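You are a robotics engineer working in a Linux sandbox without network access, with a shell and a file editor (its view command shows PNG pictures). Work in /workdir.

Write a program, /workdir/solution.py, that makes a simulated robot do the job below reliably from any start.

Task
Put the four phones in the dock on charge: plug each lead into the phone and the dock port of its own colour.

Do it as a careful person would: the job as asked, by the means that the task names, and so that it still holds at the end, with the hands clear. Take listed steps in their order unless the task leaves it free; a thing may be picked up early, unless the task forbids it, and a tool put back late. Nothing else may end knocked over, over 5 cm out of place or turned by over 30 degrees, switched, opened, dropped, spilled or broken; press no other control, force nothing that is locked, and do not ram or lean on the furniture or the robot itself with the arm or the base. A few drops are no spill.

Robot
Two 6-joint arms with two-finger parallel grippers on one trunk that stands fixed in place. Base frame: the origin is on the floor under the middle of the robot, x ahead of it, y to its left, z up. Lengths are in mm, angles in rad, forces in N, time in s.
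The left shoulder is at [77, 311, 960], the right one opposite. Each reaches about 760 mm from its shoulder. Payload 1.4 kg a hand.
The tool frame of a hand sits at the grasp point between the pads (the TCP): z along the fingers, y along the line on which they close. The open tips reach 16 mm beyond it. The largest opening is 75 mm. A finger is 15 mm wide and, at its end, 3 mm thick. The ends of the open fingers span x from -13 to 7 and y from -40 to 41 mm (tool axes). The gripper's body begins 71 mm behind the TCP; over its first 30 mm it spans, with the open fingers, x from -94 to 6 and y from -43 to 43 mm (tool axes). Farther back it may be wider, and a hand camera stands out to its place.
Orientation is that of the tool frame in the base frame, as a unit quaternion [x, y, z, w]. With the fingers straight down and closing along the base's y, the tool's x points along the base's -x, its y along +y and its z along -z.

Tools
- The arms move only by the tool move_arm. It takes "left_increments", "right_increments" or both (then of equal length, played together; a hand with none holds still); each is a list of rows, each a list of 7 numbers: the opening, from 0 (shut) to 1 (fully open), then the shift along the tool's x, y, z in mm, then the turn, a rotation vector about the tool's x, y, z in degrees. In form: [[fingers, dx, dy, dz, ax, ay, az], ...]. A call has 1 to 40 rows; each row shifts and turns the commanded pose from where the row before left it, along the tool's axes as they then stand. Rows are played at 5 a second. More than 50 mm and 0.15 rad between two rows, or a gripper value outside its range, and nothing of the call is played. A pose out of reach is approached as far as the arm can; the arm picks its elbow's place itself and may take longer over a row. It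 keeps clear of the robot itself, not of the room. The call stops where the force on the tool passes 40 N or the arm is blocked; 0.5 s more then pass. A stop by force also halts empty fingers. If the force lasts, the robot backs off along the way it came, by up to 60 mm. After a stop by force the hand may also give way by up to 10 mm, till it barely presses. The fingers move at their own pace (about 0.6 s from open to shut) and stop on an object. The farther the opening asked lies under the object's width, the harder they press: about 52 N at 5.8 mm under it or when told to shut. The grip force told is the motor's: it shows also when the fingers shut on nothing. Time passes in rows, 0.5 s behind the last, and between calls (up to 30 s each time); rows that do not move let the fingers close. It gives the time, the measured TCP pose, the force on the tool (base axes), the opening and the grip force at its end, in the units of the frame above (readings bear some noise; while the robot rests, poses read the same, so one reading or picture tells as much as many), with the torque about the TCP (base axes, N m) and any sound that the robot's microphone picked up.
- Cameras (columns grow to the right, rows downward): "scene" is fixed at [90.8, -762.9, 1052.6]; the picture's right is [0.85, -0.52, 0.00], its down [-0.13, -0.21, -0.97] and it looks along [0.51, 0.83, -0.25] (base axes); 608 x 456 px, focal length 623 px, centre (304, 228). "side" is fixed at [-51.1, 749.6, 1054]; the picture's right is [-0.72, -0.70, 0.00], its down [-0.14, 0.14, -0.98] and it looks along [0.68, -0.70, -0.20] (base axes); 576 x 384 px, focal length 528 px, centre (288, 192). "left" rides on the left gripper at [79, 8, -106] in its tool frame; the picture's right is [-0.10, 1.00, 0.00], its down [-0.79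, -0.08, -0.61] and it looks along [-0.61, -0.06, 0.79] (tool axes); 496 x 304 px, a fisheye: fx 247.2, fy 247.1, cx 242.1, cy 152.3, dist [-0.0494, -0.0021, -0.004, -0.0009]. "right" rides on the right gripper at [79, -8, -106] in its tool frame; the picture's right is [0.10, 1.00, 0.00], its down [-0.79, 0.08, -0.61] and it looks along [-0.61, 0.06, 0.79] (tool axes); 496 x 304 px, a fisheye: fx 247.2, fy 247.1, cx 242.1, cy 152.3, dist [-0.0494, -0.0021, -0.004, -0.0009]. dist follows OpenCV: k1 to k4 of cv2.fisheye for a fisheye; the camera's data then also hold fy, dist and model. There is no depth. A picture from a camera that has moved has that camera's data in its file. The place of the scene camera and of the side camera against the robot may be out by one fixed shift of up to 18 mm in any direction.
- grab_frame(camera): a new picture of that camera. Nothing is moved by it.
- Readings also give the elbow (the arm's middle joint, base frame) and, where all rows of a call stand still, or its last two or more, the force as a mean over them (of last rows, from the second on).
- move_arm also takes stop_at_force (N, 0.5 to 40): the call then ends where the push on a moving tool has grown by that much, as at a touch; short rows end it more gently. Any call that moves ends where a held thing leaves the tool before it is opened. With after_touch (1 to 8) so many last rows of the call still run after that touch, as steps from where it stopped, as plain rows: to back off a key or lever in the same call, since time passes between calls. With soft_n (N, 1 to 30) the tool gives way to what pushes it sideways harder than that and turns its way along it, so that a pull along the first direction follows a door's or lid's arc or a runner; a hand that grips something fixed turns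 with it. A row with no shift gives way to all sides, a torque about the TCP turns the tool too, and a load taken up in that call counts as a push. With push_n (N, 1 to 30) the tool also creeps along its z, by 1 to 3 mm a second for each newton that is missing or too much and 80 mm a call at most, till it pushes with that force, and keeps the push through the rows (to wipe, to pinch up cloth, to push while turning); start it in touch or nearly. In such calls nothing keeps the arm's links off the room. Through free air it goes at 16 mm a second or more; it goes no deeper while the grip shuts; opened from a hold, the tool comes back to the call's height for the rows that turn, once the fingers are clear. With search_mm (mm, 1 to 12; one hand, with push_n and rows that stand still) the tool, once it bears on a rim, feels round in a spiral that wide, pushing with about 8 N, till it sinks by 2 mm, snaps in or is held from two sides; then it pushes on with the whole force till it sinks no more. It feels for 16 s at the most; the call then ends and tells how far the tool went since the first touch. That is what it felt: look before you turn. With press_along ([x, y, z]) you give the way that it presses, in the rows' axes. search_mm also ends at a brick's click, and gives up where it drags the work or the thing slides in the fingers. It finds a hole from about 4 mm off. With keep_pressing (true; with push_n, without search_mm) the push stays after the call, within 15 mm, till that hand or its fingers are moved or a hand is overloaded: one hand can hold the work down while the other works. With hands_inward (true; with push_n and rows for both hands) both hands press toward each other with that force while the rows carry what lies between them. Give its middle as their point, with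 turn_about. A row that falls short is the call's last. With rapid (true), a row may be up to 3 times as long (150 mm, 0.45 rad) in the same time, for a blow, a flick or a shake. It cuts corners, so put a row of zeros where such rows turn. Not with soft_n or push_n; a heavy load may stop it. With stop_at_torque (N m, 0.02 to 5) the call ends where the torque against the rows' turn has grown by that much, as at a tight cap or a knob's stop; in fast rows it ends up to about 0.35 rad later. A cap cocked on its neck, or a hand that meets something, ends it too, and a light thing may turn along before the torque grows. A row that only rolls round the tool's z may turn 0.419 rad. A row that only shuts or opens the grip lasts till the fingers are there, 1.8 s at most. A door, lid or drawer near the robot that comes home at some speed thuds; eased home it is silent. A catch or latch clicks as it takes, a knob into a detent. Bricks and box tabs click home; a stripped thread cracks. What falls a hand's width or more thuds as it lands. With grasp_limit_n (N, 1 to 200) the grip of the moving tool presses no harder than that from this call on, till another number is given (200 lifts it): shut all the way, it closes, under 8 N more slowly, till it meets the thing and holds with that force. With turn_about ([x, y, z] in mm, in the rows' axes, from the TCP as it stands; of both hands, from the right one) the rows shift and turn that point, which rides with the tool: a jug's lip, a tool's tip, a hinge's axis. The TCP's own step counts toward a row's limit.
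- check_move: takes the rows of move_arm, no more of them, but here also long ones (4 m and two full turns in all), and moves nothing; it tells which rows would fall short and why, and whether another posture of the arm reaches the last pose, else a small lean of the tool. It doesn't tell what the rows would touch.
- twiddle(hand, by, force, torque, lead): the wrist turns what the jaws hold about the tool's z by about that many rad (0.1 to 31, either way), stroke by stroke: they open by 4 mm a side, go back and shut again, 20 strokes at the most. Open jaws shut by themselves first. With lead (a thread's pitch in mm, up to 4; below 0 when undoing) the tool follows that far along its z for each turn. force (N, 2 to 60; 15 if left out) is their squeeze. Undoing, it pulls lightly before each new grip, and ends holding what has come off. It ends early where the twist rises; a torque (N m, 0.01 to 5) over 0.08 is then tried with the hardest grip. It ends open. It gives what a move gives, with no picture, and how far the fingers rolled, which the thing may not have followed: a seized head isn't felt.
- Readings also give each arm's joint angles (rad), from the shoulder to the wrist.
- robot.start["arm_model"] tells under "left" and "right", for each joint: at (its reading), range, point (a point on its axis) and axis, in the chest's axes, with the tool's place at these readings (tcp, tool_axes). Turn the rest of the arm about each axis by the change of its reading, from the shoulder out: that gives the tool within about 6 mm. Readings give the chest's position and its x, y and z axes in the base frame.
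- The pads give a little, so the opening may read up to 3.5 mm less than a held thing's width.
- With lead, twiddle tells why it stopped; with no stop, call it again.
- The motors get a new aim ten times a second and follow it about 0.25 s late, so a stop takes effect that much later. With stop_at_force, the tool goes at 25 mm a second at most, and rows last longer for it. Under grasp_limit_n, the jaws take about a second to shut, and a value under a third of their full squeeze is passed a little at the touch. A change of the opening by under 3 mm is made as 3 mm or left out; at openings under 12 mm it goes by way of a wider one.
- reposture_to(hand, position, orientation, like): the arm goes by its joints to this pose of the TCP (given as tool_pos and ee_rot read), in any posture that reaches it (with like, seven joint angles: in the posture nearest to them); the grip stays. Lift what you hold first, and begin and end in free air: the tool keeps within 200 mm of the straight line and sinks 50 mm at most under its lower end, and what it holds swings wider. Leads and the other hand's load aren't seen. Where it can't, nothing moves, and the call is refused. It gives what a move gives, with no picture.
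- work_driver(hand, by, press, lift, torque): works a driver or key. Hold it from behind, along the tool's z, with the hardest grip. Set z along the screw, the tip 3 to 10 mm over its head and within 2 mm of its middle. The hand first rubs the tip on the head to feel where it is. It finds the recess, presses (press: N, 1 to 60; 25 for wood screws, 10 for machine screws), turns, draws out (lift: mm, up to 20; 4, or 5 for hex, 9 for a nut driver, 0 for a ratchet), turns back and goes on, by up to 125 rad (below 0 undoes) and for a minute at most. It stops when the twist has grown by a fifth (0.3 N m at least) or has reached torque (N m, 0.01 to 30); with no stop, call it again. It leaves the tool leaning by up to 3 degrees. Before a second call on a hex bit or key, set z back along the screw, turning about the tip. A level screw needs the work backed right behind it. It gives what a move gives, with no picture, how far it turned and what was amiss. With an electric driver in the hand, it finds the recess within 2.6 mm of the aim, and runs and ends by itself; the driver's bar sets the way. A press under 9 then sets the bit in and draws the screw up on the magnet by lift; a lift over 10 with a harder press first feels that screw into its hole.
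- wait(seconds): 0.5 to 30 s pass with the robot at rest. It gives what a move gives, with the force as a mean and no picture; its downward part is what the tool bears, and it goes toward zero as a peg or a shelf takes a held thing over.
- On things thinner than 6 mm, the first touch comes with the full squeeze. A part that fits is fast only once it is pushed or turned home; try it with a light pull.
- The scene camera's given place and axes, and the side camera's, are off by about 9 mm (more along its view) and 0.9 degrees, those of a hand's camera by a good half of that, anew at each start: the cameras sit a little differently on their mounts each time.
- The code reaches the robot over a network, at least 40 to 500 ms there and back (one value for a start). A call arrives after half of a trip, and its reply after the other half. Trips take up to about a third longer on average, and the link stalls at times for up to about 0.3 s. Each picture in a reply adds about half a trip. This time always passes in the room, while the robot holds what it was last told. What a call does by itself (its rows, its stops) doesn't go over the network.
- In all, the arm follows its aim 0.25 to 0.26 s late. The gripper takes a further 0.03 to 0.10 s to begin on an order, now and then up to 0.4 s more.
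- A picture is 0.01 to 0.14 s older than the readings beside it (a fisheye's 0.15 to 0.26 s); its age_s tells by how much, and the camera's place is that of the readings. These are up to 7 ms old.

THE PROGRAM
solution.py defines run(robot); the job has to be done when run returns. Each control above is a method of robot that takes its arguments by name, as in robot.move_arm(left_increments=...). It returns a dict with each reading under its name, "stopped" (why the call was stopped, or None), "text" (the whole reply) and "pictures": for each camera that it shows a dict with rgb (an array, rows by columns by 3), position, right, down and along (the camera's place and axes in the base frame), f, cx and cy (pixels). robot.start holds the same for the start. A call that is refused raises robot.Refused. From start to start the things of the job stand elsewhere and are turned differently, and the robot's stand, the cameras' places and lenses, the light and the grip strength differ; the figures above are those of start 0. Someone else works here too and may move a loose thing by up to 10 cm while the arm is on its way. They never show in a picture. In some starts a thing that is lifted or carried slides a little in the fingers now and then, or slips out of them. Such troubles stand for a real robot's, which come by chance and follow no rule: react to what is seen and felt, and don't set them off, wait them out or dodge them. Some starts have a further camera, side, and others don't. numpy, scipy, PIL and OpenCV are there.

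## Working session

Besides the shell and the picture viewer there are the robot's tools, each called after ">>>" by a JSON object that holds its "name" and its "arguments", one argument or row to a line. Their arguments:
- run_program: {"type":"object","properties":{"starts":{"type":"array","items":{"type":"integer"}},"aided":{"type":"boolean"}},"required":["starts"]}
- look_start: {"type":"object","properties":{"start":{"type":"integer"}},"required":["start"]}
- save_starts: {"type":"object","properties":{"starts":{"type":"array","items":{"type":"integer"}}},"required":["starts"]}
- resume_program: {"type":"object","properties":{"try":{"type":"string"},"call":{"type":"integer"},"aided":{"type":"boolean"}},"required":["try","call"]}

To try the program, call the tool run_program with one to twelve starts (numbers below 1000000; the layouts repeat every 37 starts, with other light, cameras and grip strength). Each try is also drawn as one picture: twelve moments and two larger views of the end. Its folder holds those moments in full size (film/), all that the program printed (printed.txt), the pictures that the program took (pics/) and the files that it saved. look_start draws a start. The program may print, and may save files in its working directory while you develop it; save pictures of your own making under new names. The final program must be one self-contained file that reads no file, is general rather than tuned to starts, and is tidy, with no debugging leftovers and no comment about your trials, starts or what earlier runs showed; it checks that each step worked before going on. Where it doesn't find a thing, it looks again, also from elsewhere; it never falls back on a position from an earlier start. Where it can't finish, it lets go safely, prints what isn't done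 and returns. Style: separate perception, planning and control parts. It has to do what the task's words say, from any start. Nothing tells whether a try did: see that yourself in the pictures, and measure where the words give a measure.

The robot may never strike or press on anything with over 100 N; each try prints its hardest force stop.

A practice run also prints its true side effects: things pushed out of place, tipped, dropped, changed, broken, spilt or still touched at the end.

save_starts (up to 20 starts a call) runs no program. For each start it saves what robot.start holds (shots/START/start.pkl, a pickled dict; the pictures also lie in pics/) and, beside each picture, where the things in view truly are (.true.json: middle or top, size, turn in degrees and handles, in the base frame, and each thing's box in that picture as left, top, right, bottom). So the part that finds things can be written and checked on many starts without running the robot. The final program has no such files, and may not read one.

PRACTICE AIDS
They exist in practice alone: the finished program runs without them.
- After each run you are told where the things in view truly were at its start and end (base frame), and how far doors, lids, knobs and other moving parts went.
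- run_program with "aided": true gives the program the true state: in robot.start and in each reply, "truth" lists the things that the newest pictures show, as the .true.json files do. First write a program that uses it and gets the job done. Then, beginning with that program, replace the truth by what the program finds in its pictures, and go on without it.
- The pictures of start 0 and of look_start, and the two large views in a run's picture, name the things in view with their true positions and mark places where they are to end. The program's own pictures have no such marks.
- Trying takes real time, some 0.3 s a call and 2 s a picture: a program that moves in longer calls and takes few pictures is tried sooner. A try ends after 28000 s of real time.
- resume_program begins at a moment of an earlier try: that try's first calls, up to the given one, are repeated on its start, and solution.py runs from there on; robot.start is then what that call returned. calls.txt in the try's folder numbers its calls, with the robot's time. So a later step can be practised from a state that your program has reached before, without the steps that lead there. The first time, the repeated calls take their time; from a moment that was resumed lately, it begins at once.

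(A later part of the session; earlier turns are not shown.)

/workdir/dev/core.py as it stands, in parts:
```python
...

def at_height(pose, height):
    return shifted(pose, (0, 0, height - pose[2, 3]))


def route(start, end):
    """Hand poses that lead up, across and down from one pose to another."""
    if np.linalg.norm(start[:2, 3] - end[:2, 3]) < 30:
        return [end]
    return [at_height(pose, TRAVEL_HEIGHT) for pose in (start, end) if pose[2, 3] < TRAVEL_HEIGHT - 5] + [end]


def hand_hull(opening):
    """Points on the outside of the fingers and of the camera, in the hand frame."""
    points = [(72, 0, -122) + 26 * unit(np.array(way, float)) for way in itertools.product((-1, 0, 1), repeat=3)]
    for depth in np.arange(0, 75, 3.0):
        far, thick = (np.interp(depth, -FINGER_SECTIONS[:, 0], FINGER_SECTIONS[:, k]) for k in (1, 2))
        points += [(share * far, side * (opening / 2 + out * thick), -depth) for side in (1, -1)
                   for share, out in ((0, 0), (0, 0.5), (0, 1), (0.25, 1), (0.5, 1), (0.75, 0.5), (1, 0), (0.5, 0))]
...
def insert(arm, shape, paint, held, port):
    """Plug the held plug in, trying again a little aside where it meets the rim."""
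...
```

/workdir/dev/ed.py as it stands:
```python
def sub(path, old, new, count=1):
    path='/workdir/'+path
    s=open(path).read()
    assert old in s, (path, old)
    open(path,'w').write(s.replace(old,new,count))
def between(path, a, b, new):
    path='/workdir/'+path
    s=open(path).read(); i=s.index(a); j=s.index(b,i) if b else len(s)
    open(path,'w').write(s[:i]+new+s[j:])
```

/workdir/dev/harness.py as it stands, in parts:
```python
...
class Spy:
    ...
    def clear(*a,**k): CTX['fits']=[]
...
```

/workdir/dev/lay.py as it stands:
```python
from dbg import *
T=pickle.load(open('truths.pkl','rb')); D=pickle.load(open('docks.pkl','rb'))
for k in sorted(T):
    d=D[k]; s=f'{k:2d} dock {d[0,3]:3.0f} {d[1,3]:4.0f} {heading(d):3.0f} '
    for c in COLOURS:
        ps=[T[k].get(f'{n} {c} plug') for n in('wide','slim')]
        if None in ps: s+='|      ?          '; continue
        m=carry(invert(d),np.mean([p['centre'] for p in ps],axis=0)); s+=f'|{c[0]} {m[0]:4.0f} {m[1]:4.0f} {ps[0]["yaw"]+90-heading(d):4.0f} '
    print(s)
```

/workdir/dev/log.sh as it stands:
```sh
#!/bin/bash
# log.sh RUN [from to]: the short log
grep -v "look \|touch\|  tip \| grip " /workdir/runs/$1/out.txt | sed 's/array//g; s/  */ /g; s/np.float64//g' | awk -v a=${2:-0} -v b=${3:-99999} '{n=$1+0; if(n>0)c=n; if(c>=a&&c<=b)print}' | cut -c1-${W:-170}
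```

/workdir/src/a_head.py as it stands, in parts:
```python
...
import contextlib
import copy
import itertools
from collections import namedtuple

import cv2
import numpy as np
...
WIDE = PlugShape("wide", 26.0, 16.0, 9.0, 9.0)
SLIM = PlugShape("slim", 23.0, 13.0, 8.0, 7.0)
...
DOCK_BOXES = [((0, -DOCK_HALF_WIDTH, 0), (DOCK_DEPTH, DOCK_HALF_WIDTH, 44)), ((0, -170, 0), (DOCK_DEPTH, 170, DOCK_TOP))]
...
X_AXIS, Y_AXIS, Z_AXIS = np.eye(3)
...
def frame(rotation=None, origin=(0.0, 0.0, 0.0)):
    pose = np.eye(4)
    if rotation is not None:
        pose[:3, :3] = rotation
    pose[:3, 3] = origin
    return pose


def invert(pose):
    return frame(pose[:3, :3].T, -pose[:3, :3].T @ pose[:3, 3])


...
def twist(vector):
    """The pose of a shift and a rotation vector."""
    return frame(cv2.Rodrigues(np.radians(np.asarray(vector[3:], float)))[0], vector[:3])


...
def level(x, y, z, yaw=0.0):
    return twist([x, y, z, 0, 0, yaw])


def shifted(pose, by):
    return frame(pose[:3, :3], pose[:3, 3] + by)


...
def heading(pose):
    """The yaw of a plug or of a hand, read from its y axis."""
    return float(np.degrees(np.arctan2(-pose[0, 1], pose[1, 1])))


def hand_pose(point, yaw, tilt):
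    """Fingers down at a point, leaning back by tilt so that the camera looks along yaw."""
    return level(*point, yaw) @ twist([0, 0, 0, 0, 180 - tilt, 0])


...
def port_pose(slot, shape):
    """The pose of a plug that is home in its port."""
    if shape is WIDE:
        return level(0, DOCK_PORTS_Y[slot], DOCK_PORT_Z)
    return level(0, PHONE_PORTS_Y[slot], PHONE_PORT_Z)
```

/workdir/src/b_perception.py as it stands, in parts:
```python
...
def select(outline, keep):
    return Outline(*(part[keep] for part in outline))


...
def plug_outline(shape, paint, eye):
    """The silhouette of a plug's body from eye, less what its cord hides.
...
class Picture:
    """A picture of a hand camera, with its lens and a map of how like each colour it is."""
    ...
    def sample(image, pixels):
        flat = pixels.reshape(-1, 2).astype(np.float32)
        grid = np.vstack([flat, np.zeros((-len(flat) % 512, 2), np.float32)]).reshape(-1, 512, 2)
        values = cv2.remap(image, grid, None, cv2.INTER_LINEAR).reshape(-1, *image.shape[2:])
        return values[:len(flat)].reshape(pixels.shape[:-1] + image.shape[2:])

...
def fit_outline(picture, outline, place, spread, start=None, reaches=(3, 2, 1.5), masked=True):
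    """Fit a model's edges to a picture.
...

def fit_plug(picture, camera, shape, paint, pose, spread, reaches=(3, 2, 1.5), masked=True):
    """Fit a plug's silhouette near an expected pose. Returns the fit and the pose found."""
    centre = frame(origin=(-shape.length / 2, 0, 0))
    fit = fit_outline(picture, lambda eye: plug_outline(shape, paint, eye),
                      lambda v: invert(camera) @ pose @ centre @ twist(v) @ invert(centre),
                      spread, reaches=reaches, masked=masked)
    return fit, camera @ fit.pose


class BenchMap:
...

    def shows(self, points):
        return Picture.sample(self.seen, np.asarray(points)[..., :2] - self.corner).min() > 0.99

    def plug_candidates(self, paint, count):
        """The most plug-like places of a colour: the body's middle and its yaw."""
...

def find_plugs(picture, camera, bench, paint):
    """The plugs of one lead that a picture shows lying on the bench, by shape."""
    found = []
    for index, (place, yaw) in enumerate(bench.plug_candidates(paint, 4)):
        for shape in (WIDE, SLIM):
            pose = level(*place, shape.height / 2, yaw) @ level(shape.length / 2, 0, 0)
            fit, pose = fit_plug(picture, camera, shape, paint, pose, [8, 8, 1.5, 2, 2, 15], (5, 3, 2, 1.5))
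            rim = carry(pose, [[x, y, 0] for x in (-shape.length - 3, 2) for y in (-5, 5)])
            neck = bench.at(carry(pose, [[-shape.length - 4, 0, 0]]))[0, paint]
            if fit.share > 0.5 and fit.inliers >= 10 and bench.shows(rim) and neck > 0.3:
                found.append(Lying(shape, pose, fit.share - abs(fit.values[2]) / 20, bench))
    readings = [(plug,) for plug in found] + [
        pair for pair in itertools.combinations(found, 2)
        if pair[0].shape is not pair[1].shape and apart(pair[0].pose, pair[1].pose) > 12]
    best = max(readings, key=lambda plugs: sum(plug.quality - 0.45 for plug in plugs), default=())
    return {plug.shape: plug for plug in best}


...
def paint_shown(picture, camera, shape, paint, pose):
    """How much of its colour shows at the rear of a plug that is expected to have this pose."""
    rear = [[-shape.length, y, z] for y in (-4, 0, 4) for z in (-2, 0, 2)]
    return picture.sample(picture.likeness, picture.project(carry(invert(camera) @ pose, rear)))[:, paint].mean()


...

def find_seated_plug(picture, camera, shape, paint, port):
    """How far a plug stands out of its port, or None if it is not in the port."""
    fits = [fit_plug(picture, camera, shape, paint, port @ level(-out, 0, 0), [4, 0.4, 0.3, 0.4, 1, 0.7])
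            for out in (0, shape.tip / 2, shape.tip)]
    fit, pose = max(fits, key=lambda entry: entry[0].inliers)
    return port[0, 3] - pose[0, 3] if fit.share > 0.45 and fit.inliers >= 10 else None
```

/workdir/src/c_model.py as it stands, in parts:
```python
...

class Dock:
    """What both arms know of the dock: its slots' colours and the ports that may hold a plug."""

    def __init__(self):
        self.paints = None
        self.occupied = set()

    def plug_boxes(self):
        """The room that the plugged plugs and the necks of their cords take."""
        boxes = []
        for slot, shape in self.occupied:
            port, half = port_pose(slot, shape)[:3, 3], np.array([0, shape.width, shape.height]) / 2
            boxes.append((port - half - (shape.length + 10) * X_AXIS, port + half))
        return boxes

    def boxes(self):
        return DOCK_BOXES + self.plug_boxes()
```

View /workdir/start0/pics/000_scene.png

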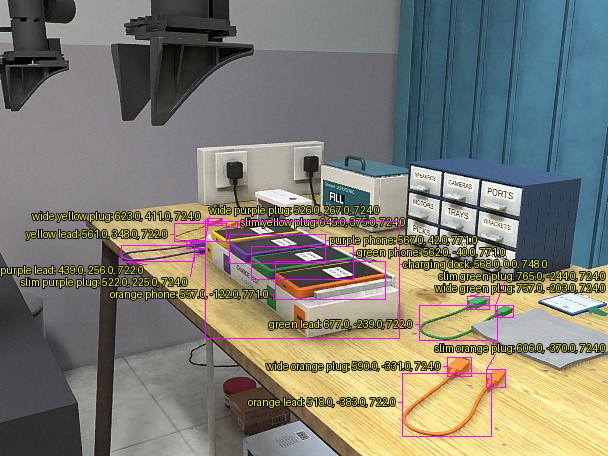

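```bash
cd /workdir/dev; python lay.py; ./log.sh 023_start1 | head -120
```

```text
 0 dock 496    5  -4 |y  110  397   36 |p   11  242   -2 |g  280 -209   14 |o  126 -348   26 
 1 dock 473   70   3 |y   46  367  -22 |p  145  244  -19 |g   87 -253  -27 |o   15 -376  -40 
 2 dock 444  -37   6 |y   71  307  -15 |p  174  260  -31 |g   12 -271   -9 |o  107 -308  -43 
 3 dock 372  125  -3 |y   39  331   15 |p  111  237    7 |g  140 -237    8 |o    2 -333   32 
 4 dock 388   28  -9 |y   18  303   39 |p  115  271   12 |g  132 -241   12 |o   83 -333   20 
 5 dock 418   55  -1 |y  -22  350   30 |p  142  234    0 |g  213 -224   14 |o  136 -252    1 
 6 dock 371   69   1 |y   57  332  -19 |p   21  241  -21 |g   36 -254   -3 |o  142 -243   15 
 7 dock 463  126   3 |y  136  301  -21 |p   56  234  -23 |g  286 -239   -4 |o   50 -358   24 
 8 dock 414   28  -5 |y   28  361   18 |p  109  269  -13 |g  227 -220   25 |o  148 -299  -24 
 9 dock 470   42   3 |y   99  358   13 |p   13  245  -19 |g   64 -233   -7 |o  -41 -308    7 
10 dock 428   -6   2 |y  107  374  -16 |p  112  274   -6 |g   74 -233    0 |o  103 -319   -1 
11 dock 419   -5   8 |y   70  353  -19 |p   65  274  -17 |g   -6 -245   22 |o   58 -357  -16 
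12 dock 422   54   1 |y   90  383   -2 |p   56  233   -7 |g   97 -251   -4 |o   57 -373   15 
13 dock 420   96  -3 |y   83  384   39 |p   63  264    3 |g   21 -238    1 |o  219 -189   17 
14 dock 353  146  -1 |y   69  397   32 |p  142  308    5 |g  197 -195    5 |o   80 -309   27 
15 dock 344   48  -0 |y  108  378   24 |p   78  268   10 |g  220 -207   -9 |o   88 -336  -29 
16 dock 434  111   3 |y  154  363  -37 |p  117  246   16 |g   72 -251  -13 |o  230 -239   33 
17 dock 407  -46   4 |y  125  355  -11 |p  172  259  -33 |g  107 -260   -2 |o   78 -361    8 
18 dock 433  110   4 |y   85  348   -4 |p   88  252  -17 |g  100 -239    3 |o  -25 -333  -25 
19 dock 467   11  -6 |y  106  346    8 |p    8  260    6 |g  144 -239   19 |o   54 -352  -20 
20 dock 499    6   1 |y   52  319   35 |p  154  293  -12 |g    3 -237    3 |o  256 -224    9 
21 dock 434   -2  -7 |y  -83  384  -24 |p   54  320   14 |g  217 -123   10 |o   85 -300   -2 
22 dock 484  -32  -4 |y   68  369    9 |p  132  255   28 |g   81 -240  -11 |o  153 -361   20 
23 dock 505  -35  -0 |y   12  322  -30 |p  100  261   -1 |g  206 -220   14 |o   68 -345  -20 
24 dock 407  175  -4 |y   18  303   12 |p  118  253   10 |g  246 -218   -2 |o   77 -352  -31 
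25 dock 531  182   4 |y   63  330  -20 |p   86  239  -12 |g   15 -277   -6 |o  -62 -356  -30 
26 dock 450  113  -5 |y   13  361   35 |p   26  253   -6 |g  173 -232   14 |o   80 -328   -8 
27 dock 394   19  -0 |y  -30  302  -10 |p  118  266    8 |g   12 -264  -15 |o   72 -359    2 
28 dock 380  107   1 |y   31  318   -9 |p  122  271  -10 |g   71 -257    8 |o   91 -359    7 
29 dock 347   56  -3 |y  100  335   -1 |p  158  245    7 |g  103 -243    5 |o   65 -359   13 
30 dock 408   64   3 |y  132  345  -23 |p   93  254   -7 |g   56 -241    1 |o    0 -351   -4 
31 dock 486  117   2 |y  132  359   24 |p  119  272  -11 |g   62 -252   -7 |o   87 -351  -19 
32 dock 455   75   2 |y  140  310  -28 |p  144  228   -2 |g   64 -281   -1 |o  112 -359   -6 
33 dock 504    5   2 |y  143  334  -14 |p   79  247    3 |g  206 -237    2 |o   39 -339  -24 
34 dock 523    6 -12 |y   22  382   30 |p  -23  256   11 |g  155 -228    6 |o  135 -359  -15 
35 dock 388  110  -3 |y   71  358   28 |p   68  252    4 |g  123 -233   10 |o   71 -323  -10 
36 dock 400   74   1 |y   80  319   28 |p  167  234    6 |g  215 -248  -10 |o  150 -250   -6 
20 located left [479.3 75.8 714.6 3. 0.2 0.3 0.3 -2. 1.7 0.4] [-0.4 -3.2 3. ]
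40 located right [479.4 72.3 708.6 2.7 0.3 0.9 0.4 -2.7 0.9 3.9] [ 0.1 -0.4 -2.6]
== connect 1 t 27
frozen job042 at call 42
 45 plugs purple [('wide', ([164., 261., 4., -18.]), 0.99), ('slim', ([152., 221., 4., -18.]), 0.99)]
 48 plugs purple [('wide', ([167., 259., 3., -18.]), 0.91), ('slim', ([153., 218., 4., -19.]), 0.82)]
55 picked slim w 11.7 [ 0.8 -0. -0.9 0. -0.4 0. ] (0.88, 0.88)
 56 carry [([153., 220., 22.]), ([153., 250., 22.]), ([-21., 250., 22.]), ([-21., 41., 22.]), ([-21., 41., 33.])]
65 hold [ 63.5 -165.2 45.3 20.7 -20.5 -0.3] [-1.1 -0.3 27. ]
 66 in hand [-0.5 -1. 0. ] (([-36., 43., 30.]), -1, 89)
 73 lined up [-2.2 0.6 -0.6 -0.2 0.1 -0. ] (256, 0.92) [-2.2 1.3 -0.4] (([-23., 42., 51.]), -1, 90)
 75 tip [ 1.3 0. 1.7 0.1 -0.4 0.2] F [-5.6 0.2 -0.6] (([-20., 42., 53.]), -1, 90)
 77 tip [ 2.6 0.1 1.5 0.1 -0. 0.5] F [-12.2 -0.1 -0.8] (([-18., 42., 53.]), -1, 89)
 79 tip [ 4.1 0.3 2. 0.3 -0.3 0.3] F [-14.5 -1. -3. ] (([-17., 42., 53.]), 0, 90)
 80 heard: snap
 81 pushed True [-2.5 1.3 2.8] (([-13., 43., 51.]), -1, 89)
93 seated slim purple -0.1 [0.88, 0.48, 0.42] {'wide': (([ -1., 212., 4.]), 42, 90), 'slim': (([-13., 43., 52.]), -1, 90)}
 96 plugs purple [('wide', ([ 7., 221., 5., 43.]), 1.0)]
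== connect 0 t 76
frozen job096 at call 96
 99 plugs yellow [('wide', ([ 63., 382., 4., -21.]), 0.96), ('slim', ([ 48., 344., 3., -16.]), 0.8)]
 102 plugs yellow [('slim', ([ 49., 342., 2., -21.]), 0.92), ('wide', ([ 64., 382., 3., -22.]), 0.93)]
111 picked slim w 11.7 [-1.3 -0. -1. 0.8 0.1 -0. ] (0.82, 0.82)
 112 carry [([ 46., 343., 22.]), ([ 46., 343., 22.]), ([-21., 250., 22.]), ([-21., 123., 22.]), ([-21., 123., 33.])]
120 hold [ 40.8 -86.7 40.8 28.2 -32.5 -0.7] [-1.6 -2. 28.1]
 121 in hand [-0.1 -0.2 0. ] (([-32., 124., 31.]), -1, 90)
 132 lined up [-2.3 0.1 -0.3 0. -0.1 0. ] (216, 0.9) [ 1.5 0.4 -0.1] (([-21., 124., 50.]), -1, 91)
 134 tip [-0. -0.7 0.3 0.1 0.2 0.2] F [-5.5 1. -0.4] (([-19., 123., 51.]), 0, 91)
 136 tip [ 0.8 -0.7 1.2 0.1 0.3 0.2] F [-9.1 -1.3 -0.7] (([-18., 123., 52.]), 0, 91)
 138 tip [ 2.4 -0.2 1.9 0.3 -0.1 -0. ] F [-13.8 -0.7 -2.2] (([-16., 124., 52.]), 0, 91)
 139 heard: snap
 140 pushed True [-3. 0.8 8.6] (([-15., 122., 51.]), 1, 91)
152 seated slim yellow 0.2 [0.85, 0.48, 0.42] {'wide': (([-33., 283., 4.]), 49, 90), 'slim': (([-15., 122., 51.]), 0, 91)}
 155 plugs yellow [('wide', ([-23., 295., 4., 51.]), 0.84)]
 158 plugs yellow [('wide', ([-20., 296., 3., 48.]), 0.9)]
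167 picked wide w 14.6 [-1. 0. -1. -0.2 0. 0. ] (0.86, 0.86)
 168 carry [([-21., 294., 22.]), ([-23., 205., 22.]), ([-23., 205., 22.])]
176 hold [ 41.5 -5.5 38.9 34.5 -33. -0.5] [-1. -1.4 27.3]
 177 in hand [-0. -0.1 0. ] (([-41., 207., 21.]), 1, 90)
 184 lined up [-2. -0.2 -0.3 0. 0.5 0. ] (101, 0.83) [-2. -0.3 1.3] (([-27., 164., 22.]), 0, 90)
 186 tip [ 2. -0.4 -0. -0.3 -0.3 -0. ] F [-1.8 -0.3 -2.9] (([-23., 163., 22.]), 0, 90)
 188 tip [ 4.6 -0.7 -0.4 -0.1 -0.1 -0.1] F [-8.6 -0.9 -5.6] (([-22., 163., 22.]), 0, 90)
 190 tip [ 6.7 -1.2 -0.5 -0.2 0.1 -0.4] F [-12.8 -1.4 -5.8] (([-20., 163., 22.]), 0, 89)
 192 tip [ 6.2 -0.5 -0. 0. 0.6 -0.2] F [-16. -1.2 -8. ] (([-19., 163., 23.]), 0, 89)
 194 tip [10.1 -1.6 1.8 0.8 -1. 0.2] F [-16.5 0.7 -10.9] (([-18., 163., 24.]), 1, 84)
 196 tip [ 8.4 -0.9 2.7 0.7 -0.4 -0.2] F [-18.8 -2.2 -10.1] (([-18., 164., 24.]), 1, 83)
 198 tip [ 6.4 0.1 3.1 0.5 4.6 -0.1] F [-24. -2. 1.] (([-17., 164., 26.]), 0, 78)
 199 heard: snap
 200 pushed True [1.1 1.3 3.8] (([-14., 164., 24.]), 2, 82)
212 seated wide yellow 0.7 [0.86, 0.37, 0.37] {'wide': (([-14., 164., 23.]), 1, 86), 'slim': (([-14., 123., 51.]), 0, 91)}
== connect 2 t 183
frozen job212 at call 212
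 217 plugs green [('wide', ([ 111., -237., 4., -17.]), 0.7), ('slim', ([ 93., -275., 3., -17.]), 0.73)]
 220 plugs green [('wide', ([ 113., -240., 3., -24.]), 0.66), ('slim', ([ 94., -279., 3., -29.]), 0.7)]
229 picked wide w 14.8 [-0.5 -0. -1. 0.3 0. -0. ] (0.57, 0.6)
 230 carry [([ 110., -239., 22.]), ([ 110., -250., 22.]), ([ -23., -250., 22.]), ([ -23., -123., 22.]), ([ -23., -123., 22.])]
237 hold [66.9 84.8 48.2 0.1 -9.4 0.5] [-2.8 0.9 28.3]
 238 in hand [-0.2 -0.3 0. ] (([ -23., -137., 22.]), -1, 94)
 247 lined up [-3.1 -0.1 -0.1 0. -0.3 -0.2] (113, 0.91) [-2.1 -1.1 0. ] (([-24., -83., 21.]), 1, 91)
 249 tip [-0. 0.2 0.6 -0.1 -0.2 -0.1] F [-4.1 1.3 1.2] (([-21., -83., 22.]), 1, 91)
 251 tip [ 1.9 0.5 0.7 -0.1 -0.3 0. ] F [-12.4 -0.2 -1.1] (([-19., -82., 22.]), 1, 91)
 253 tip [ 3.1 0.4 0.7 0. 0. -0. ] F [-13.7 3.1 -0.3] (([-17., -82., 22.]), 1, 91)
 254 heard: snap
 255 pushed True [-0.7 1.8 6.2] (([-13., -83., 22.]), 0, 91)
267 seated wide green 0.3 [0.71, 0.54, 0.4] {'wide': (([-13., -83., 22.]), 0, 90), 'slim': (([ 18., -215., 4.]), -54, 90)}
 270 plugs green [('slim', ([ 27., -226., 3., -51.]), 0.85)]
 273 plugs green [('slim', ([ 26., -227., 3., -55.]), 0.87)]
 276 plugs green []
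284 picked slim w 11.9 [-1.9 0. -1. -0.6 -0.1 -0. ] (0.82, 0.82)
291 put down [ -59.8 -117. 0. -55.1 -5.9 0.6]
 296 plugs green [('slim', ([ -31., -235., 4., -63.]), 0.89)]
 299 plugs green [('slim', ([ -31., -236., 3., -65.]), 0.87)]
306 picked slim w 11.7 [-0.9 -0. -1.2 0.2 0.5 -0. ] (0.82, 0.82)
 307 carry [([ -33., -234., 42.]), ([-21., -41., 42.]), ([-21., -41., 33.])]
315 hold [ 65.4 165.5 47.9 0. -9.4 0.5] [-1.9 -0.2 26.8]
 316 in hand [-0.2 -0.4 0. ] (([-33., -45., 30.]), 1, 91)
 321 lined up [-3. 0.1 0. -0.1 0. 0.1] (166, 0.85) [0.4 0.9 1.3] (([-22., -41., 50.]), 0, 91)
 323 tip [-0.2 1. 0.1 0.2 0.2 -0.1] F [-4.4 1.1 1.1] (([-20., -40., 51.]), 1, 91)
 325 tip [1.6 1.5 0.1 0.3 0.1 0. ] F [-8.6 1.3 -0.1] (([-18., -40., 51.]), 1, 91)
 327 tip [ 2.8 1.2 0.1 0.2 0.1 -0. ] F [-16.9 -0.6 -0.7] (([-17., -40., 51.]), 1, 91)
 328 heard: snap
 329 pushed True [-3.3 -3.5 3.7] (([-14., -42., 51.]), 0, 91)
341 seated slim green 0.2 [0.67, 0.42, 0.27] {'wide': (([-13., -83., 22.]), 0, 90), 'slim': (([-14., -42., 51.]), 0, 90)}
== connect 3 t 301
frozen job341 at call 341
 344 plugs orange [('wide', ([ 47., -370., 4., -37.]), 0.79), ('slim', ([ 21., -404., 3., -42.]), 0.82)]
 347 plugs orange [('wide', ([ 47., -373., 3., -38.]), 0.87), ('slim', ([ 19., -406., 4., -44.]), 0.61)]
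365 picked wide w 14.8 [-0.5 -0. -1. 0.3 0.1 -0. ] (0.74, 0.86)
 366 carry [([ 44., -370., 22.]), ([ 44., -370., 22.]), ([ -23., -250., 22.]), ([ -23., -205., 22.]), ([ -23., -205., 22.])]
373 hold [ 64.8 4.1 43.7 -25.8 -20.2 0.7] [-3.3 2. 27.1]
 374 in hand [-0.1 -0.2 0. ] (([ -32., -205., 20.]), 0, 90)
 400 lined up [-1.2 0.3 0. 0.1 0.2 -0.3] (68, 0.81) [ 0.7 -0.1 0.6] (([ -23., -165., 22.]), 0, 90)
 402 tip [ 1.1 0.6 0.2 -0.2 -0.5 -0.1] F [-4.1 -1.3 -2. ] (([ -22., -164., 22.]), 0, 91)
 404 tip [ 2.7 0.8 -0.2 -0.4 -0.2 0.4] F [-8.9 0.9 -1.9] (([ -20., -164., 22.]), -1, 91)
 406 tip [ 4.3 0.8 0.2 -0.4 0. 0.3] F [-14.5 0.5 -4.9] (([ -18., -164., 22.]), 0, 90)
 407 heard: snap
 408 pushed True [-5. -2.8 8.3] (([ -14., -164., 23.]), 0, 87)
420 seated wide orange -0.2 [0.94, 0.37, 0.29] {'wide': (([ -14., -164., 23.]), 0, 88), 'slim': (([ -29., -336., 4.]), -48, 90)}
 423 plugs orange []
 426 plugs orange [('slim', ([ -20., -346., 4., -50.]), 0.83)]
 429 plugs orange [('slim', ([ -19., -349., 3., -49.]), 0.85)]
441 picked slim w 11.7 [-1.5 -0. -1.2 0.3 0.6 -0. ] (0.79, 0.79)
 442 carry [([ -23., -348., 42.]), ([ -21., -123., 42.]), ([ -21., -123., 33.])]
449 hold [67.8 83.8 47.1 -0.1 -9.4 0.4] [-3.3 0.7 27.4]
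 450 in hand [-0.1 -0.2 0. ] (([ -32., -126., 32.]), 0, 90)
 457 lined up [-3.1 -0.4 0.4 -0.1 -0.1 -0.2] (117, 0.85) [-1.6 0.1 7.1] (([ -21., -124., 50.]), 0, 91)
 459 tip [-1. 0.4 0.7 -0. -0. -0.3] F [-6.9 2.6 7.3] (([ -19., -123., 51.]), 0, 91)
 461 tip [ 0.9 0.6 0.8 0.2 -0.1 -0.1] F [-15. -2.9 2.7] (([ -17., -123., 51.]), 1, 91)
 462 heard: snap
 463 pushed True [-5.3 -0.4 11.2] (([ -13., -124., 51.]), 0, 90)
475 seated slim orange 0.3 [0.94, 0.91, 0.48] {'wide': (([ -14., -165., 22.]), -1, 89), 'slim': (([ -13., -124., 51.]), 0, 90)}
480 seated slim yellow 0.3 [0.94, 0.94, 0.42] {'wide': (([-14., 164., 22.]), 0, 90), 'slim': (([-14., 123., 51.]), 0, 91)}
483 seated wide yellow 0.7 [0.91, 0.57, 0.4] {'wide': (([-14., 164., 22.]), 0, 90), 'slim': (([-14., 123., 51.]), 0, 91)}
486 seated slim purple 0.8 [1.0, 1.0, 0.42] {'wide': (([-12., 208., 4.]), 44, 90), 'slim': (([-14., 42., 51.]), 0, 91)}
491 seated slim green 0.2 [0.53, 0.47, 0.25] {'wide': (([-13., -83., 22.]), 0, 90), 'slim': (([-14., -42., 51.]), 0, 90)}
494 seated wide green -2.0 [0.66, 0.57, 0.51] {'wide': (([-13., -83., 22.]), 0, 90), 'slim': (([-14., -42., 51.]), 0, 90)}
497 seated slim orange -2.6 [0.94, 0.64, 0.55] {'wide': (([ -14., -165., 22.]), -1, 89), 'slim': (([ -13., -124., 51.]), 0, 90)}
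500 seated wide orange 0.3 [0.97, 0.49, 0.4] {'wide': (([ -14., -165., 22.]), -1, 89), 'slim': (([ -13., -124., 51.]), 0, 90)}
== connect 1 t 426
frozen job500 at call 500
```

```bash
cd /workdir/runs; grep -h "heard" 02*/out.txt | awk '{print $3,$4,$5}' | sort | uniq -c; for r in 023_*; do echo $r $(grep -c "pushed True" $r/out.txt) $(grep -c "pushed False" $r/out.txt); grep -h "TROUBLE" $r/out.txt | cut -c1-100; done; for r in 023_start{3,5,32}; do grep -B7 -h "pushed False" $r/out.txt | grep "lined\|tip\|pushed" | sed 's/array//g; s/  */ /g' | cut -c1-130; done
```

```text
      2 pop  
     67 snap  
023_start1 7 0
023_start17 9 0
598 TROUBLE in close_on the grip closed to 0.0 mm on the wide plug
747 TROUBLE in close_on the grip closed to 0.0 mm on the wide plug
023_start29 4 1
188 TROUBLE in line_up the left arm was held up
023_start3 6 0
74 TROUBLE in examine_plug the plug has tipped in the fingers
84 TROUBLE in touch_bench the left arm was held up
538 TROUBLE in close_on the grip closed to 14.9 mm on the slim plug
023_start32 7 4
023_start5 7 0
80 TROUBLE in examine_plug the plug has tipped in the fingers
 360 lined up [-2.4 -0.6 -0.3 0.3 0. -0.3] (167, 0.84) [-2.4 -3. 0.4] (([-24., -42., 51.]), 0, 92)
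 362 tip [ 2.2 1. 2.5 -0.1 -0.8 0. ] F [-0.7 1.9 0.3] (([-20., -40., 53.]), 0, 93)
 364 tip [ 2.2 1.2 2.6 -0. -0.3 -0.3] F [-12.9 -1.8 -0.8] (([-19., -40., 54.]), 0, 93)
 366 tip [ 2.3 1.1 2.4 0.1 -0. 0.1] F [-12. 4.3 -0.3] (([-19., -41., 53.]), 0, 92)
 368 tip [ 2.3 1. 2.6 -0. 0. 0.1] F [-21. -1.7 -0.9] (([-19., -41., 54.]), 0, 92)
 369 pushed False [ 3.4 2.8 -0.9] (([-24., -43., 50.]), 0, 92)
 389 lined up [-1.9 0.2 0.1 -0.1 0.1 -0. ] (164, 0.83) [-0.6 0.3 -1.6] (([-23., -42., 50.]), 0, 92)
 391 tip [ 2.3 0.6 3.2 0.1 -0.7 0. ] F [-5.7 -0.3 -0.9] (([-19., -41., 53.]), 0, 93)
 393 tip [ 2.2 0.4 2.9 0.1 -0.3 0. ] F [-13.4 -0.8 0. ] (([-20., -41., 53.]), 0, 92)
 395 tip [ 2.3 0.4 2.7 0.1 -0.2 0.3] F [-17.4 -0.8 1.9] (([-20., -41., 53.]), 0, 92)
 397 tip [2.3 0.3 2.7 0. 0. 0.3] F [-17.9 2.3 2.6] (([-20., -41., 53.]), 0, 92)
 398 pushed False [ 0.8 0.7 -0.2] (([-24., -43., 50.]), 0, 93)
 422 lined up [-1.9 -0.1 -0.1 -0.3 0. -0.3] (168, 0.84) [ 2.3 2.2 -1.2] (([-24., -42., 53.]), 0, 92)
 424 tip [ 2.2 -0.2 1.2 -0.2 -0.8 -0.1] F [-4.7 -2.5 -0.7] (([-20., -42., 54.]), 0, 93)
 426 tip [ 2.2 -0.5 1. 0. -0. 0.1] F [-12.8 -1.1 0.1] (([-20., -42., 54.]), 0, 92)
 428 tip [ 2.2 -0.5 0.9 -0. 0.1 -0. ] F [-11.3 3.3 0. ] (([-20., -42., 54.]), 0, 92)
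 430 tip [ 2.3 -0.5 1. -0.1 0.2 -0.1] F [-17. -1.3 -0.6] (([-20., -42., 54.]), 0, 92)
 431 pushed False [ 0. -0.7 -0.6] (([-24., -45., 50.]), 0, 92)
 445 lined up [-2.2 -0.5 -0. -0.2 -0.1 0.1] (170, 0.85) [ 2.1 1.6 -0.8] (([-25., -42., 49.]), 0, 92)
 447 tip [ 2.3 2. 2.9 0.4 -0.7 -0.1] F [-5.6 -2.6 -0.8] (([-20., -40., 52.]), 0, 93)
 449 tip [ 2.3 1.9 2.7 0.6 0. -0. ] F [-14. -3.7 -0.8] (([-20., -40., 52.]), 1, 92)
 451 tip [ 2.3 1.8 2.5 0.7 0.4 -0. ] F [-14.4 2.7 3.4] (([-20., -40., 52.]), 1, 92)
 453 tip [2.3 1.7 2.4 0.6 0.5 0. ] F [-23.4 -3.1 0.5] (([-20., -40., 52.]), 1, 92)
 454 pushed False [-2. -1.6 -0.2] (([-24., -41., 49.]), 0, 92)
```

```bash
cd /workdir; mkdir -p bak; cp -r src bak/src_$(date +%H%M); cd dev; cat > /tmp/e1.py <<'EOF'
import sys; sys.path.insert(0,'/workdir/dev')
from ed import *
# ---------------- head
sub('src/a_head.py','import copy\nimport itertools\n','import copy\nimport functools\nimport itertools\nimport re\n')
sub('src/a_head.py','''def hand_pose(point, yaw, tilt):
    """Fingers down at a point, leaning back by tilt so that the camera looks along yaw."""
    return level(*point, yaw) @ twist([0, 0, 0, 0, 180 - tilt, 0])
''','''def at_height(pose, height):
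    return shifted(pose, (0, 0, height - pose[2, 3]))


def flat(pose, height=0.0):
    """A level pose with the place and the heading of this one."""
    return level(*pose[:2, 3], height, heading(pose))


def hand_at(site, tilt, roll=0.0):
    """Fingers down at a level site, leaning back by tilt so that the camera looks along its x."""
    return site @ twist([0, 0, 0, roll, 0, 0]) @ twist([0, 0, 0, 0, 180 - tilt, 0])


def hand_pose(point, yaw, tilt):
    return hand_at(level(*point, yaw), tilt)
''')
# ---------------- perception
sub('src/b_perception.py','''def fit_plug(picture, camera, shape, paint, pose, spread, reaches=(3, 2, 1.5), masked=True):
    """Fit a plug's silhouette near an expected pose. Returns the fit and the pose found."""
    centre = frame(origin=(-shape.length / 2, 0, 0))
    fit = fit_outline(picture, lambda eye: plug_outline(shape, paint, eye),
                      lambda v: invert(camera) @ pose @ centre @ twist(v) @ invert(centre),
                      spread, reaches=reaches, masked=masked)
    return fit, camera @ fit.pose
''','''def fit_plug(picture, camera, shape, paint, pose, spread, reaches=(3, 2, 1.5), with_front=True):
    """Fit a plug's silhouette near an expected pose. Returns the fit and the pose found."""
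    centre = frame(origin=(-shape.length / 2, 0, 0))

    def outline(eye):
        edges = plug_outline(shape, paint, eye)
        return select(edges, with_front | (edges.points[:, 0] < -3))

    fit = fit_outline(picture, outline, lambda v: invert(camera) @ pose @ centre @ twist(v) @ invert(centre),
                      spread, reaches=reaches)
    return fit, camera @ fit.pose
''')
sub('src/b_perception.py','''    def shows(self, points):
        return Picture.sample(self.seen, np.asarray(points)[..., :2] - self.corner).min() > 0.99
''','''    def share_seen(self, points):
        return Picture.sample(self.seen, np.asarray(points)[..., :2] - self.corner).mean()
''')
sub('src/b_perception.py','''def find_plugs(picture, camera, bench, paint):
    """The plugs of one lead that a picture shows lying on the bench, by shape."""
    found = []
    for index, (place, yaw) in enumerate(bench.plug_candidates(paint, 4)):
        for shape in (WIDE, SLIM):''','''def find_plugs(picture, camera, bench, paint, shapes):
    """The plugs of one lead that a picture shows lying on the bench, by shape."""
    found = []
    for place, yaw in bench.plug_candidates(paint, 4):
        for shape in shapes:''')
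sub('src/b_perception.py','for y in (-5, 5)])\n            neck','for y in (-3, 3)])\n            neck')
sub('src/b_perception.py','bench.shows(rim) and','bench.share_seen(rim) > 0.7 and')
sub('src/b_perception.py','''    rear = [[-shape.length, y, z] for y in (-4, 0, 4) for z in (-2, 0, 2)]
''','''    rear = [[x - shape.length, y, z] for y in (-4, 0, 4) for x, z in ((0, -2), (0, 2), (4, shape.height / 2))]
''')
between('src/b_perception.py','def find_seated_plug',None,'''def find_seated_plug(picture, camera, shape, paint, port):
    """How far a plug stands out of its port, or None if it does not show there.

    Its front is left out of the fit, since the port around it has the same colour.
    """
    fits = [fit_plug(picture, camera, shape, paint, port @ level(-out, 0, 0), [4, 0.4, 0.3, 0.4, 1, 0.7], with_front=False)
            for out in (0, shape.tip / 2, shape.tip)]
    fit, pose = max(fits, key=lambda entry: entry[0].inliers)
    if fit.share < 0.45 or fit.inliers < 9 or paint_shown(picture, camera, shape, paint, pose) < 0.6:
        return None
    return port[0, 3] - pose[0, 3]


''')
# ---------------- model
between('src/c_model.py','class Dock:',None,'''class Dock:
    """What both arms know of the dock: its slots' colours, the ports that may hold a plug, and
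    those whose plug has been pressed home."""

    def __init__(self):
        self.paints = None
        self.occupied, self.latched = set(), set()
        self.snaps = 0

    def hear(self, reply):
        """A plug snaps when it goes home and pops when it is pulled out."""
        words = re.findall("[a-z]+", reply["text"])
        self.snaps += "snap" in words
        if "pop" in words:
            self.latched.clear()

    def plug_boxes(self, cord=10):
        """The room that the plugged plugs take, with so much of their cords."""
        boxes = []
        for slot, shape in self.occupied:
            port, half = port_pose(slot, shape)[:3, 3], np.array([0, shape.width, shape.height]) / 2
            boxes.append((port - half - (shape.length + cord) * X_AXIS, port + half))
        return boxes

    def boxes(self):
        return DOCK_BOXES + self.plug_boxes()


''')
EOF
python /tmp/e1.py; cat x4.py; cat xlib.py | head -50; cat x1.py; sed -n 128,142p ../src/b_perception.py
```

```text
# x4.py RUNS... : seated readings against truth ; with env SHOW draws the worst
from dbg import *
import re,os
rows=[]; ims=[]
for out in sorted(sum([glob.glob(f'/workdir/runs/{r}_start*/out.txt') for r in sys.argv[1:]],[])):
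    for l in open(out):
        m=re.match(r'(\d+) seated (\w+) (\w+) (\S+)',l)
        if not m: continue
        fs=glob.glob(out[:-7]+f'{int(m.group(1)):03d}_*t.pkl')
        if not fs: continue
        p,d=kept(fs[0]); shape=WIDE if m.group(2)=='wide' else SLIM; paint=COLOURS.index(m.group(3)); slot=list(d['paints']).index(paint)
        t=re.search(r"'%s': \(array\(\[([^\]]*)\]"%shape.name,l); t=[float(v) for v in t.group(1).split(',')] if t else [0,0,0]
        port=port_pose(slot,shape)
        dock=Dock(); dock.occupied={(s,WIDE if h=='wide' else SLIM) for s,h in d['occupied']}
        s=fit_dock(p,d['hand'],d['mount'],d['doubt']+np.diag([.25]*3+[.03]*3),d['paints'],dock.plug_boxes())
        if s is None: continue
        r=find_seated_plug(p,invert(s.pose),shape,paint,port)
        seated=abs(t[2]-port[2,3])<3 and t[0]>-16
        rows.append((shape is WIDE,seated,np.nan if r is None else r))
        if seated and (r is None or abs(r-.2)>1.5) or not seated:
            print(out.split('/')[-2],m.group(1),shape.name,m.group(3),m.group(4),r and round(r,1),t)
            if len(ims)<12 and len(rows)%2==0:
                T=s.pose@port; uv=p.project(carry(T,[-shape.length/2,0,0]))
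                ims.append(zoom(p,uv,(24,30),5,plug_marks(p,T,shape,paint)))
R=np.array(rows,float)
for w in (0,1):
    v=R[(R[:,0]==w)&(R[:,1]==1),2]; print('wide' if w else 'slim',len(v),'none',np.isnan(v).sum(),np.nanpercentile(v,[0,5,25,50,75,95,100]))
if ims: cv2.imwrite('/workdir/v/a.png',grid(ims,6))
import sys,time,pickle
from vis import *
np.set_printoptions(precision=2,suppress=True,linewidth=200)
def ori(yaw,tilt,roll=0):
    return Rot.from_euler('ZXY',[yaw,roll,-tilt],degrees=True).as_matrix()@np.diag([-1.,1,-1])
def rows(T0,T1,g,step=30,astep=0.12):
    rv=Rot.from_matrix(T0[:3,:3].T@T1[:3,:3]).as_rotvec(); d=T1[:3,3]-T0[:3,3]
    n=int(max(1,np.ceil(np.linalg.norm(d)/step),np.ceil(np.linalg.norm(rv)/astep)))
    out=[];R=T0[:3,:3]
    for i in range(n):
        out.append([g,*(R.T@d/n),*np.degrees(rv/n)])
        R=R@Rot.from_rotvec(rv/n).as_matrix()
    return [[float(x) for x in r] for r in out]
class X:
    def __init__(s,robot):
        s.robot=robot; s.r=robot.start; s.log=[('start',robot.start)]; s.T={}; s.upd(s.r)
        s.cmd={h:toolT(s.r,h) for h in ('left','right')}; s.g={'left':1.,'right':1.}; s.n=0
    def upd(s,r):
        for t in r.get('truth',[]): s.T[t['name']]=t
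    def go(s,h,T,g=None,extra=0,step=30,quiet=False,**k):
        if g is not None: s.g[h]=g
        g=s.g[h]
        rr=rows(s.cmd[h],T,g,step)+[[g,0,0,0,0,0,0]]*extra
        r=s.robot.move_arm(**{h+'_increments':rr},**k); s.n+=1
        s.cmd[h]=T.copy(); s.r=r; s.upd(r)
        M=toolT(r,h)
        if not quiet: print(s.n,h[0],'t',r['clock'],'p',M[:3,3],'err',M[:3,3]-T[:3,3],Rot.from_matrix(M[:3,:3]@T[:3,:3].T).as_rotvec(degrees=True),'F',r[h+'_force'],'w',r[h+'_gripper_width'],r['stopped'] or '')
        ex_=[l for l in r['text'].split('\n') if not l.startswith(('left_','right_','chest','clock','left joints allow','right joints allow'))]
        if ex_: print('    ',ex_)
        r['cmd']={k:v.copy() for k,v in s.cmd.items()}; s.log.append(('move',r)); return r
    def by(s,h,d,**k):
        T=s.cmd[h].copy(); T[:3,3]+=d; return s.go(h,T,**k)
    def pic(s,c):
        r=s.robot.grab_frame(camera=c); s.n+=1; s.upd(r); s.log.append(('pic',r)); return r['pictures'][c]
    def show(s,*names):
        for n in names:
            t=s.T[n]; print('      ',n,t['centre'],t.get('yaw'),t.get('tilt'),t.get('foot_top_z'))
    def save(s): pickle.dump(s.log,open('log.pkl','wb'))
# x1.py RUN slot calls...: lying plugs found in kept pictures
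from dbg import *
from harness import pose6,hand6
run,slot=sys.argv[1],int(sys.argv[2]); lo,hi=map(int,sys.argv[3:5])
for f in sorted(glob.glob(f'/workdir/runs/{run}/[0-9]*t.pkl')):
    n=int(f.split('/')[-1].split('_')[0])
    if not lo<=n<=hi: continue
    p,d=kept(f); cam=d['hand']@d['mount']; dock=Dock(); dock.occupied={(s,WIDE if h=='wide' else SLIM) for s,h in d['occupied']}
    b=BenchMap(p,cam,dock.boxes(),cam[:3,3]+100*X_AXIS,220); paint=d['paints'][slot]
    print(n,hand6(d['hand']).round(0),[(c.round(0),y) for c,y in b.plug_candidates(paint,4)],{s.name:(pose6(l.pose)[:4].round(0),round(l.quality,2)) for s,l in find_plugs(p,cam,b,paint).items()})
        cv2.fillConvexPoly(self.visible, hull, 0.0)
        cv2.polylines(self.visible, [hull], True, 0.0, 3)

    def hide_fingers(self, hand_in_camera, opening):
        for side in (1, -1):
            rings = [[[x, side * (opening / 2 + y), z] for x, y in ((0, 0), (0, thick), (far, 0), (far / 2, thick))]
                     for z, far, thick in FINGER_SECTIONS]
            for low, high in zip(rings, rings[1:]):
                self.hide(carry(hand_in_camera, low + high))


def find_edges(picture, pose, outline, reach, masked, on_bench):
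    """Search across each point of an outline for its edge, up to reach pixels either way.

    Returns the places found, the directions of search and which of them can be trusted.
```

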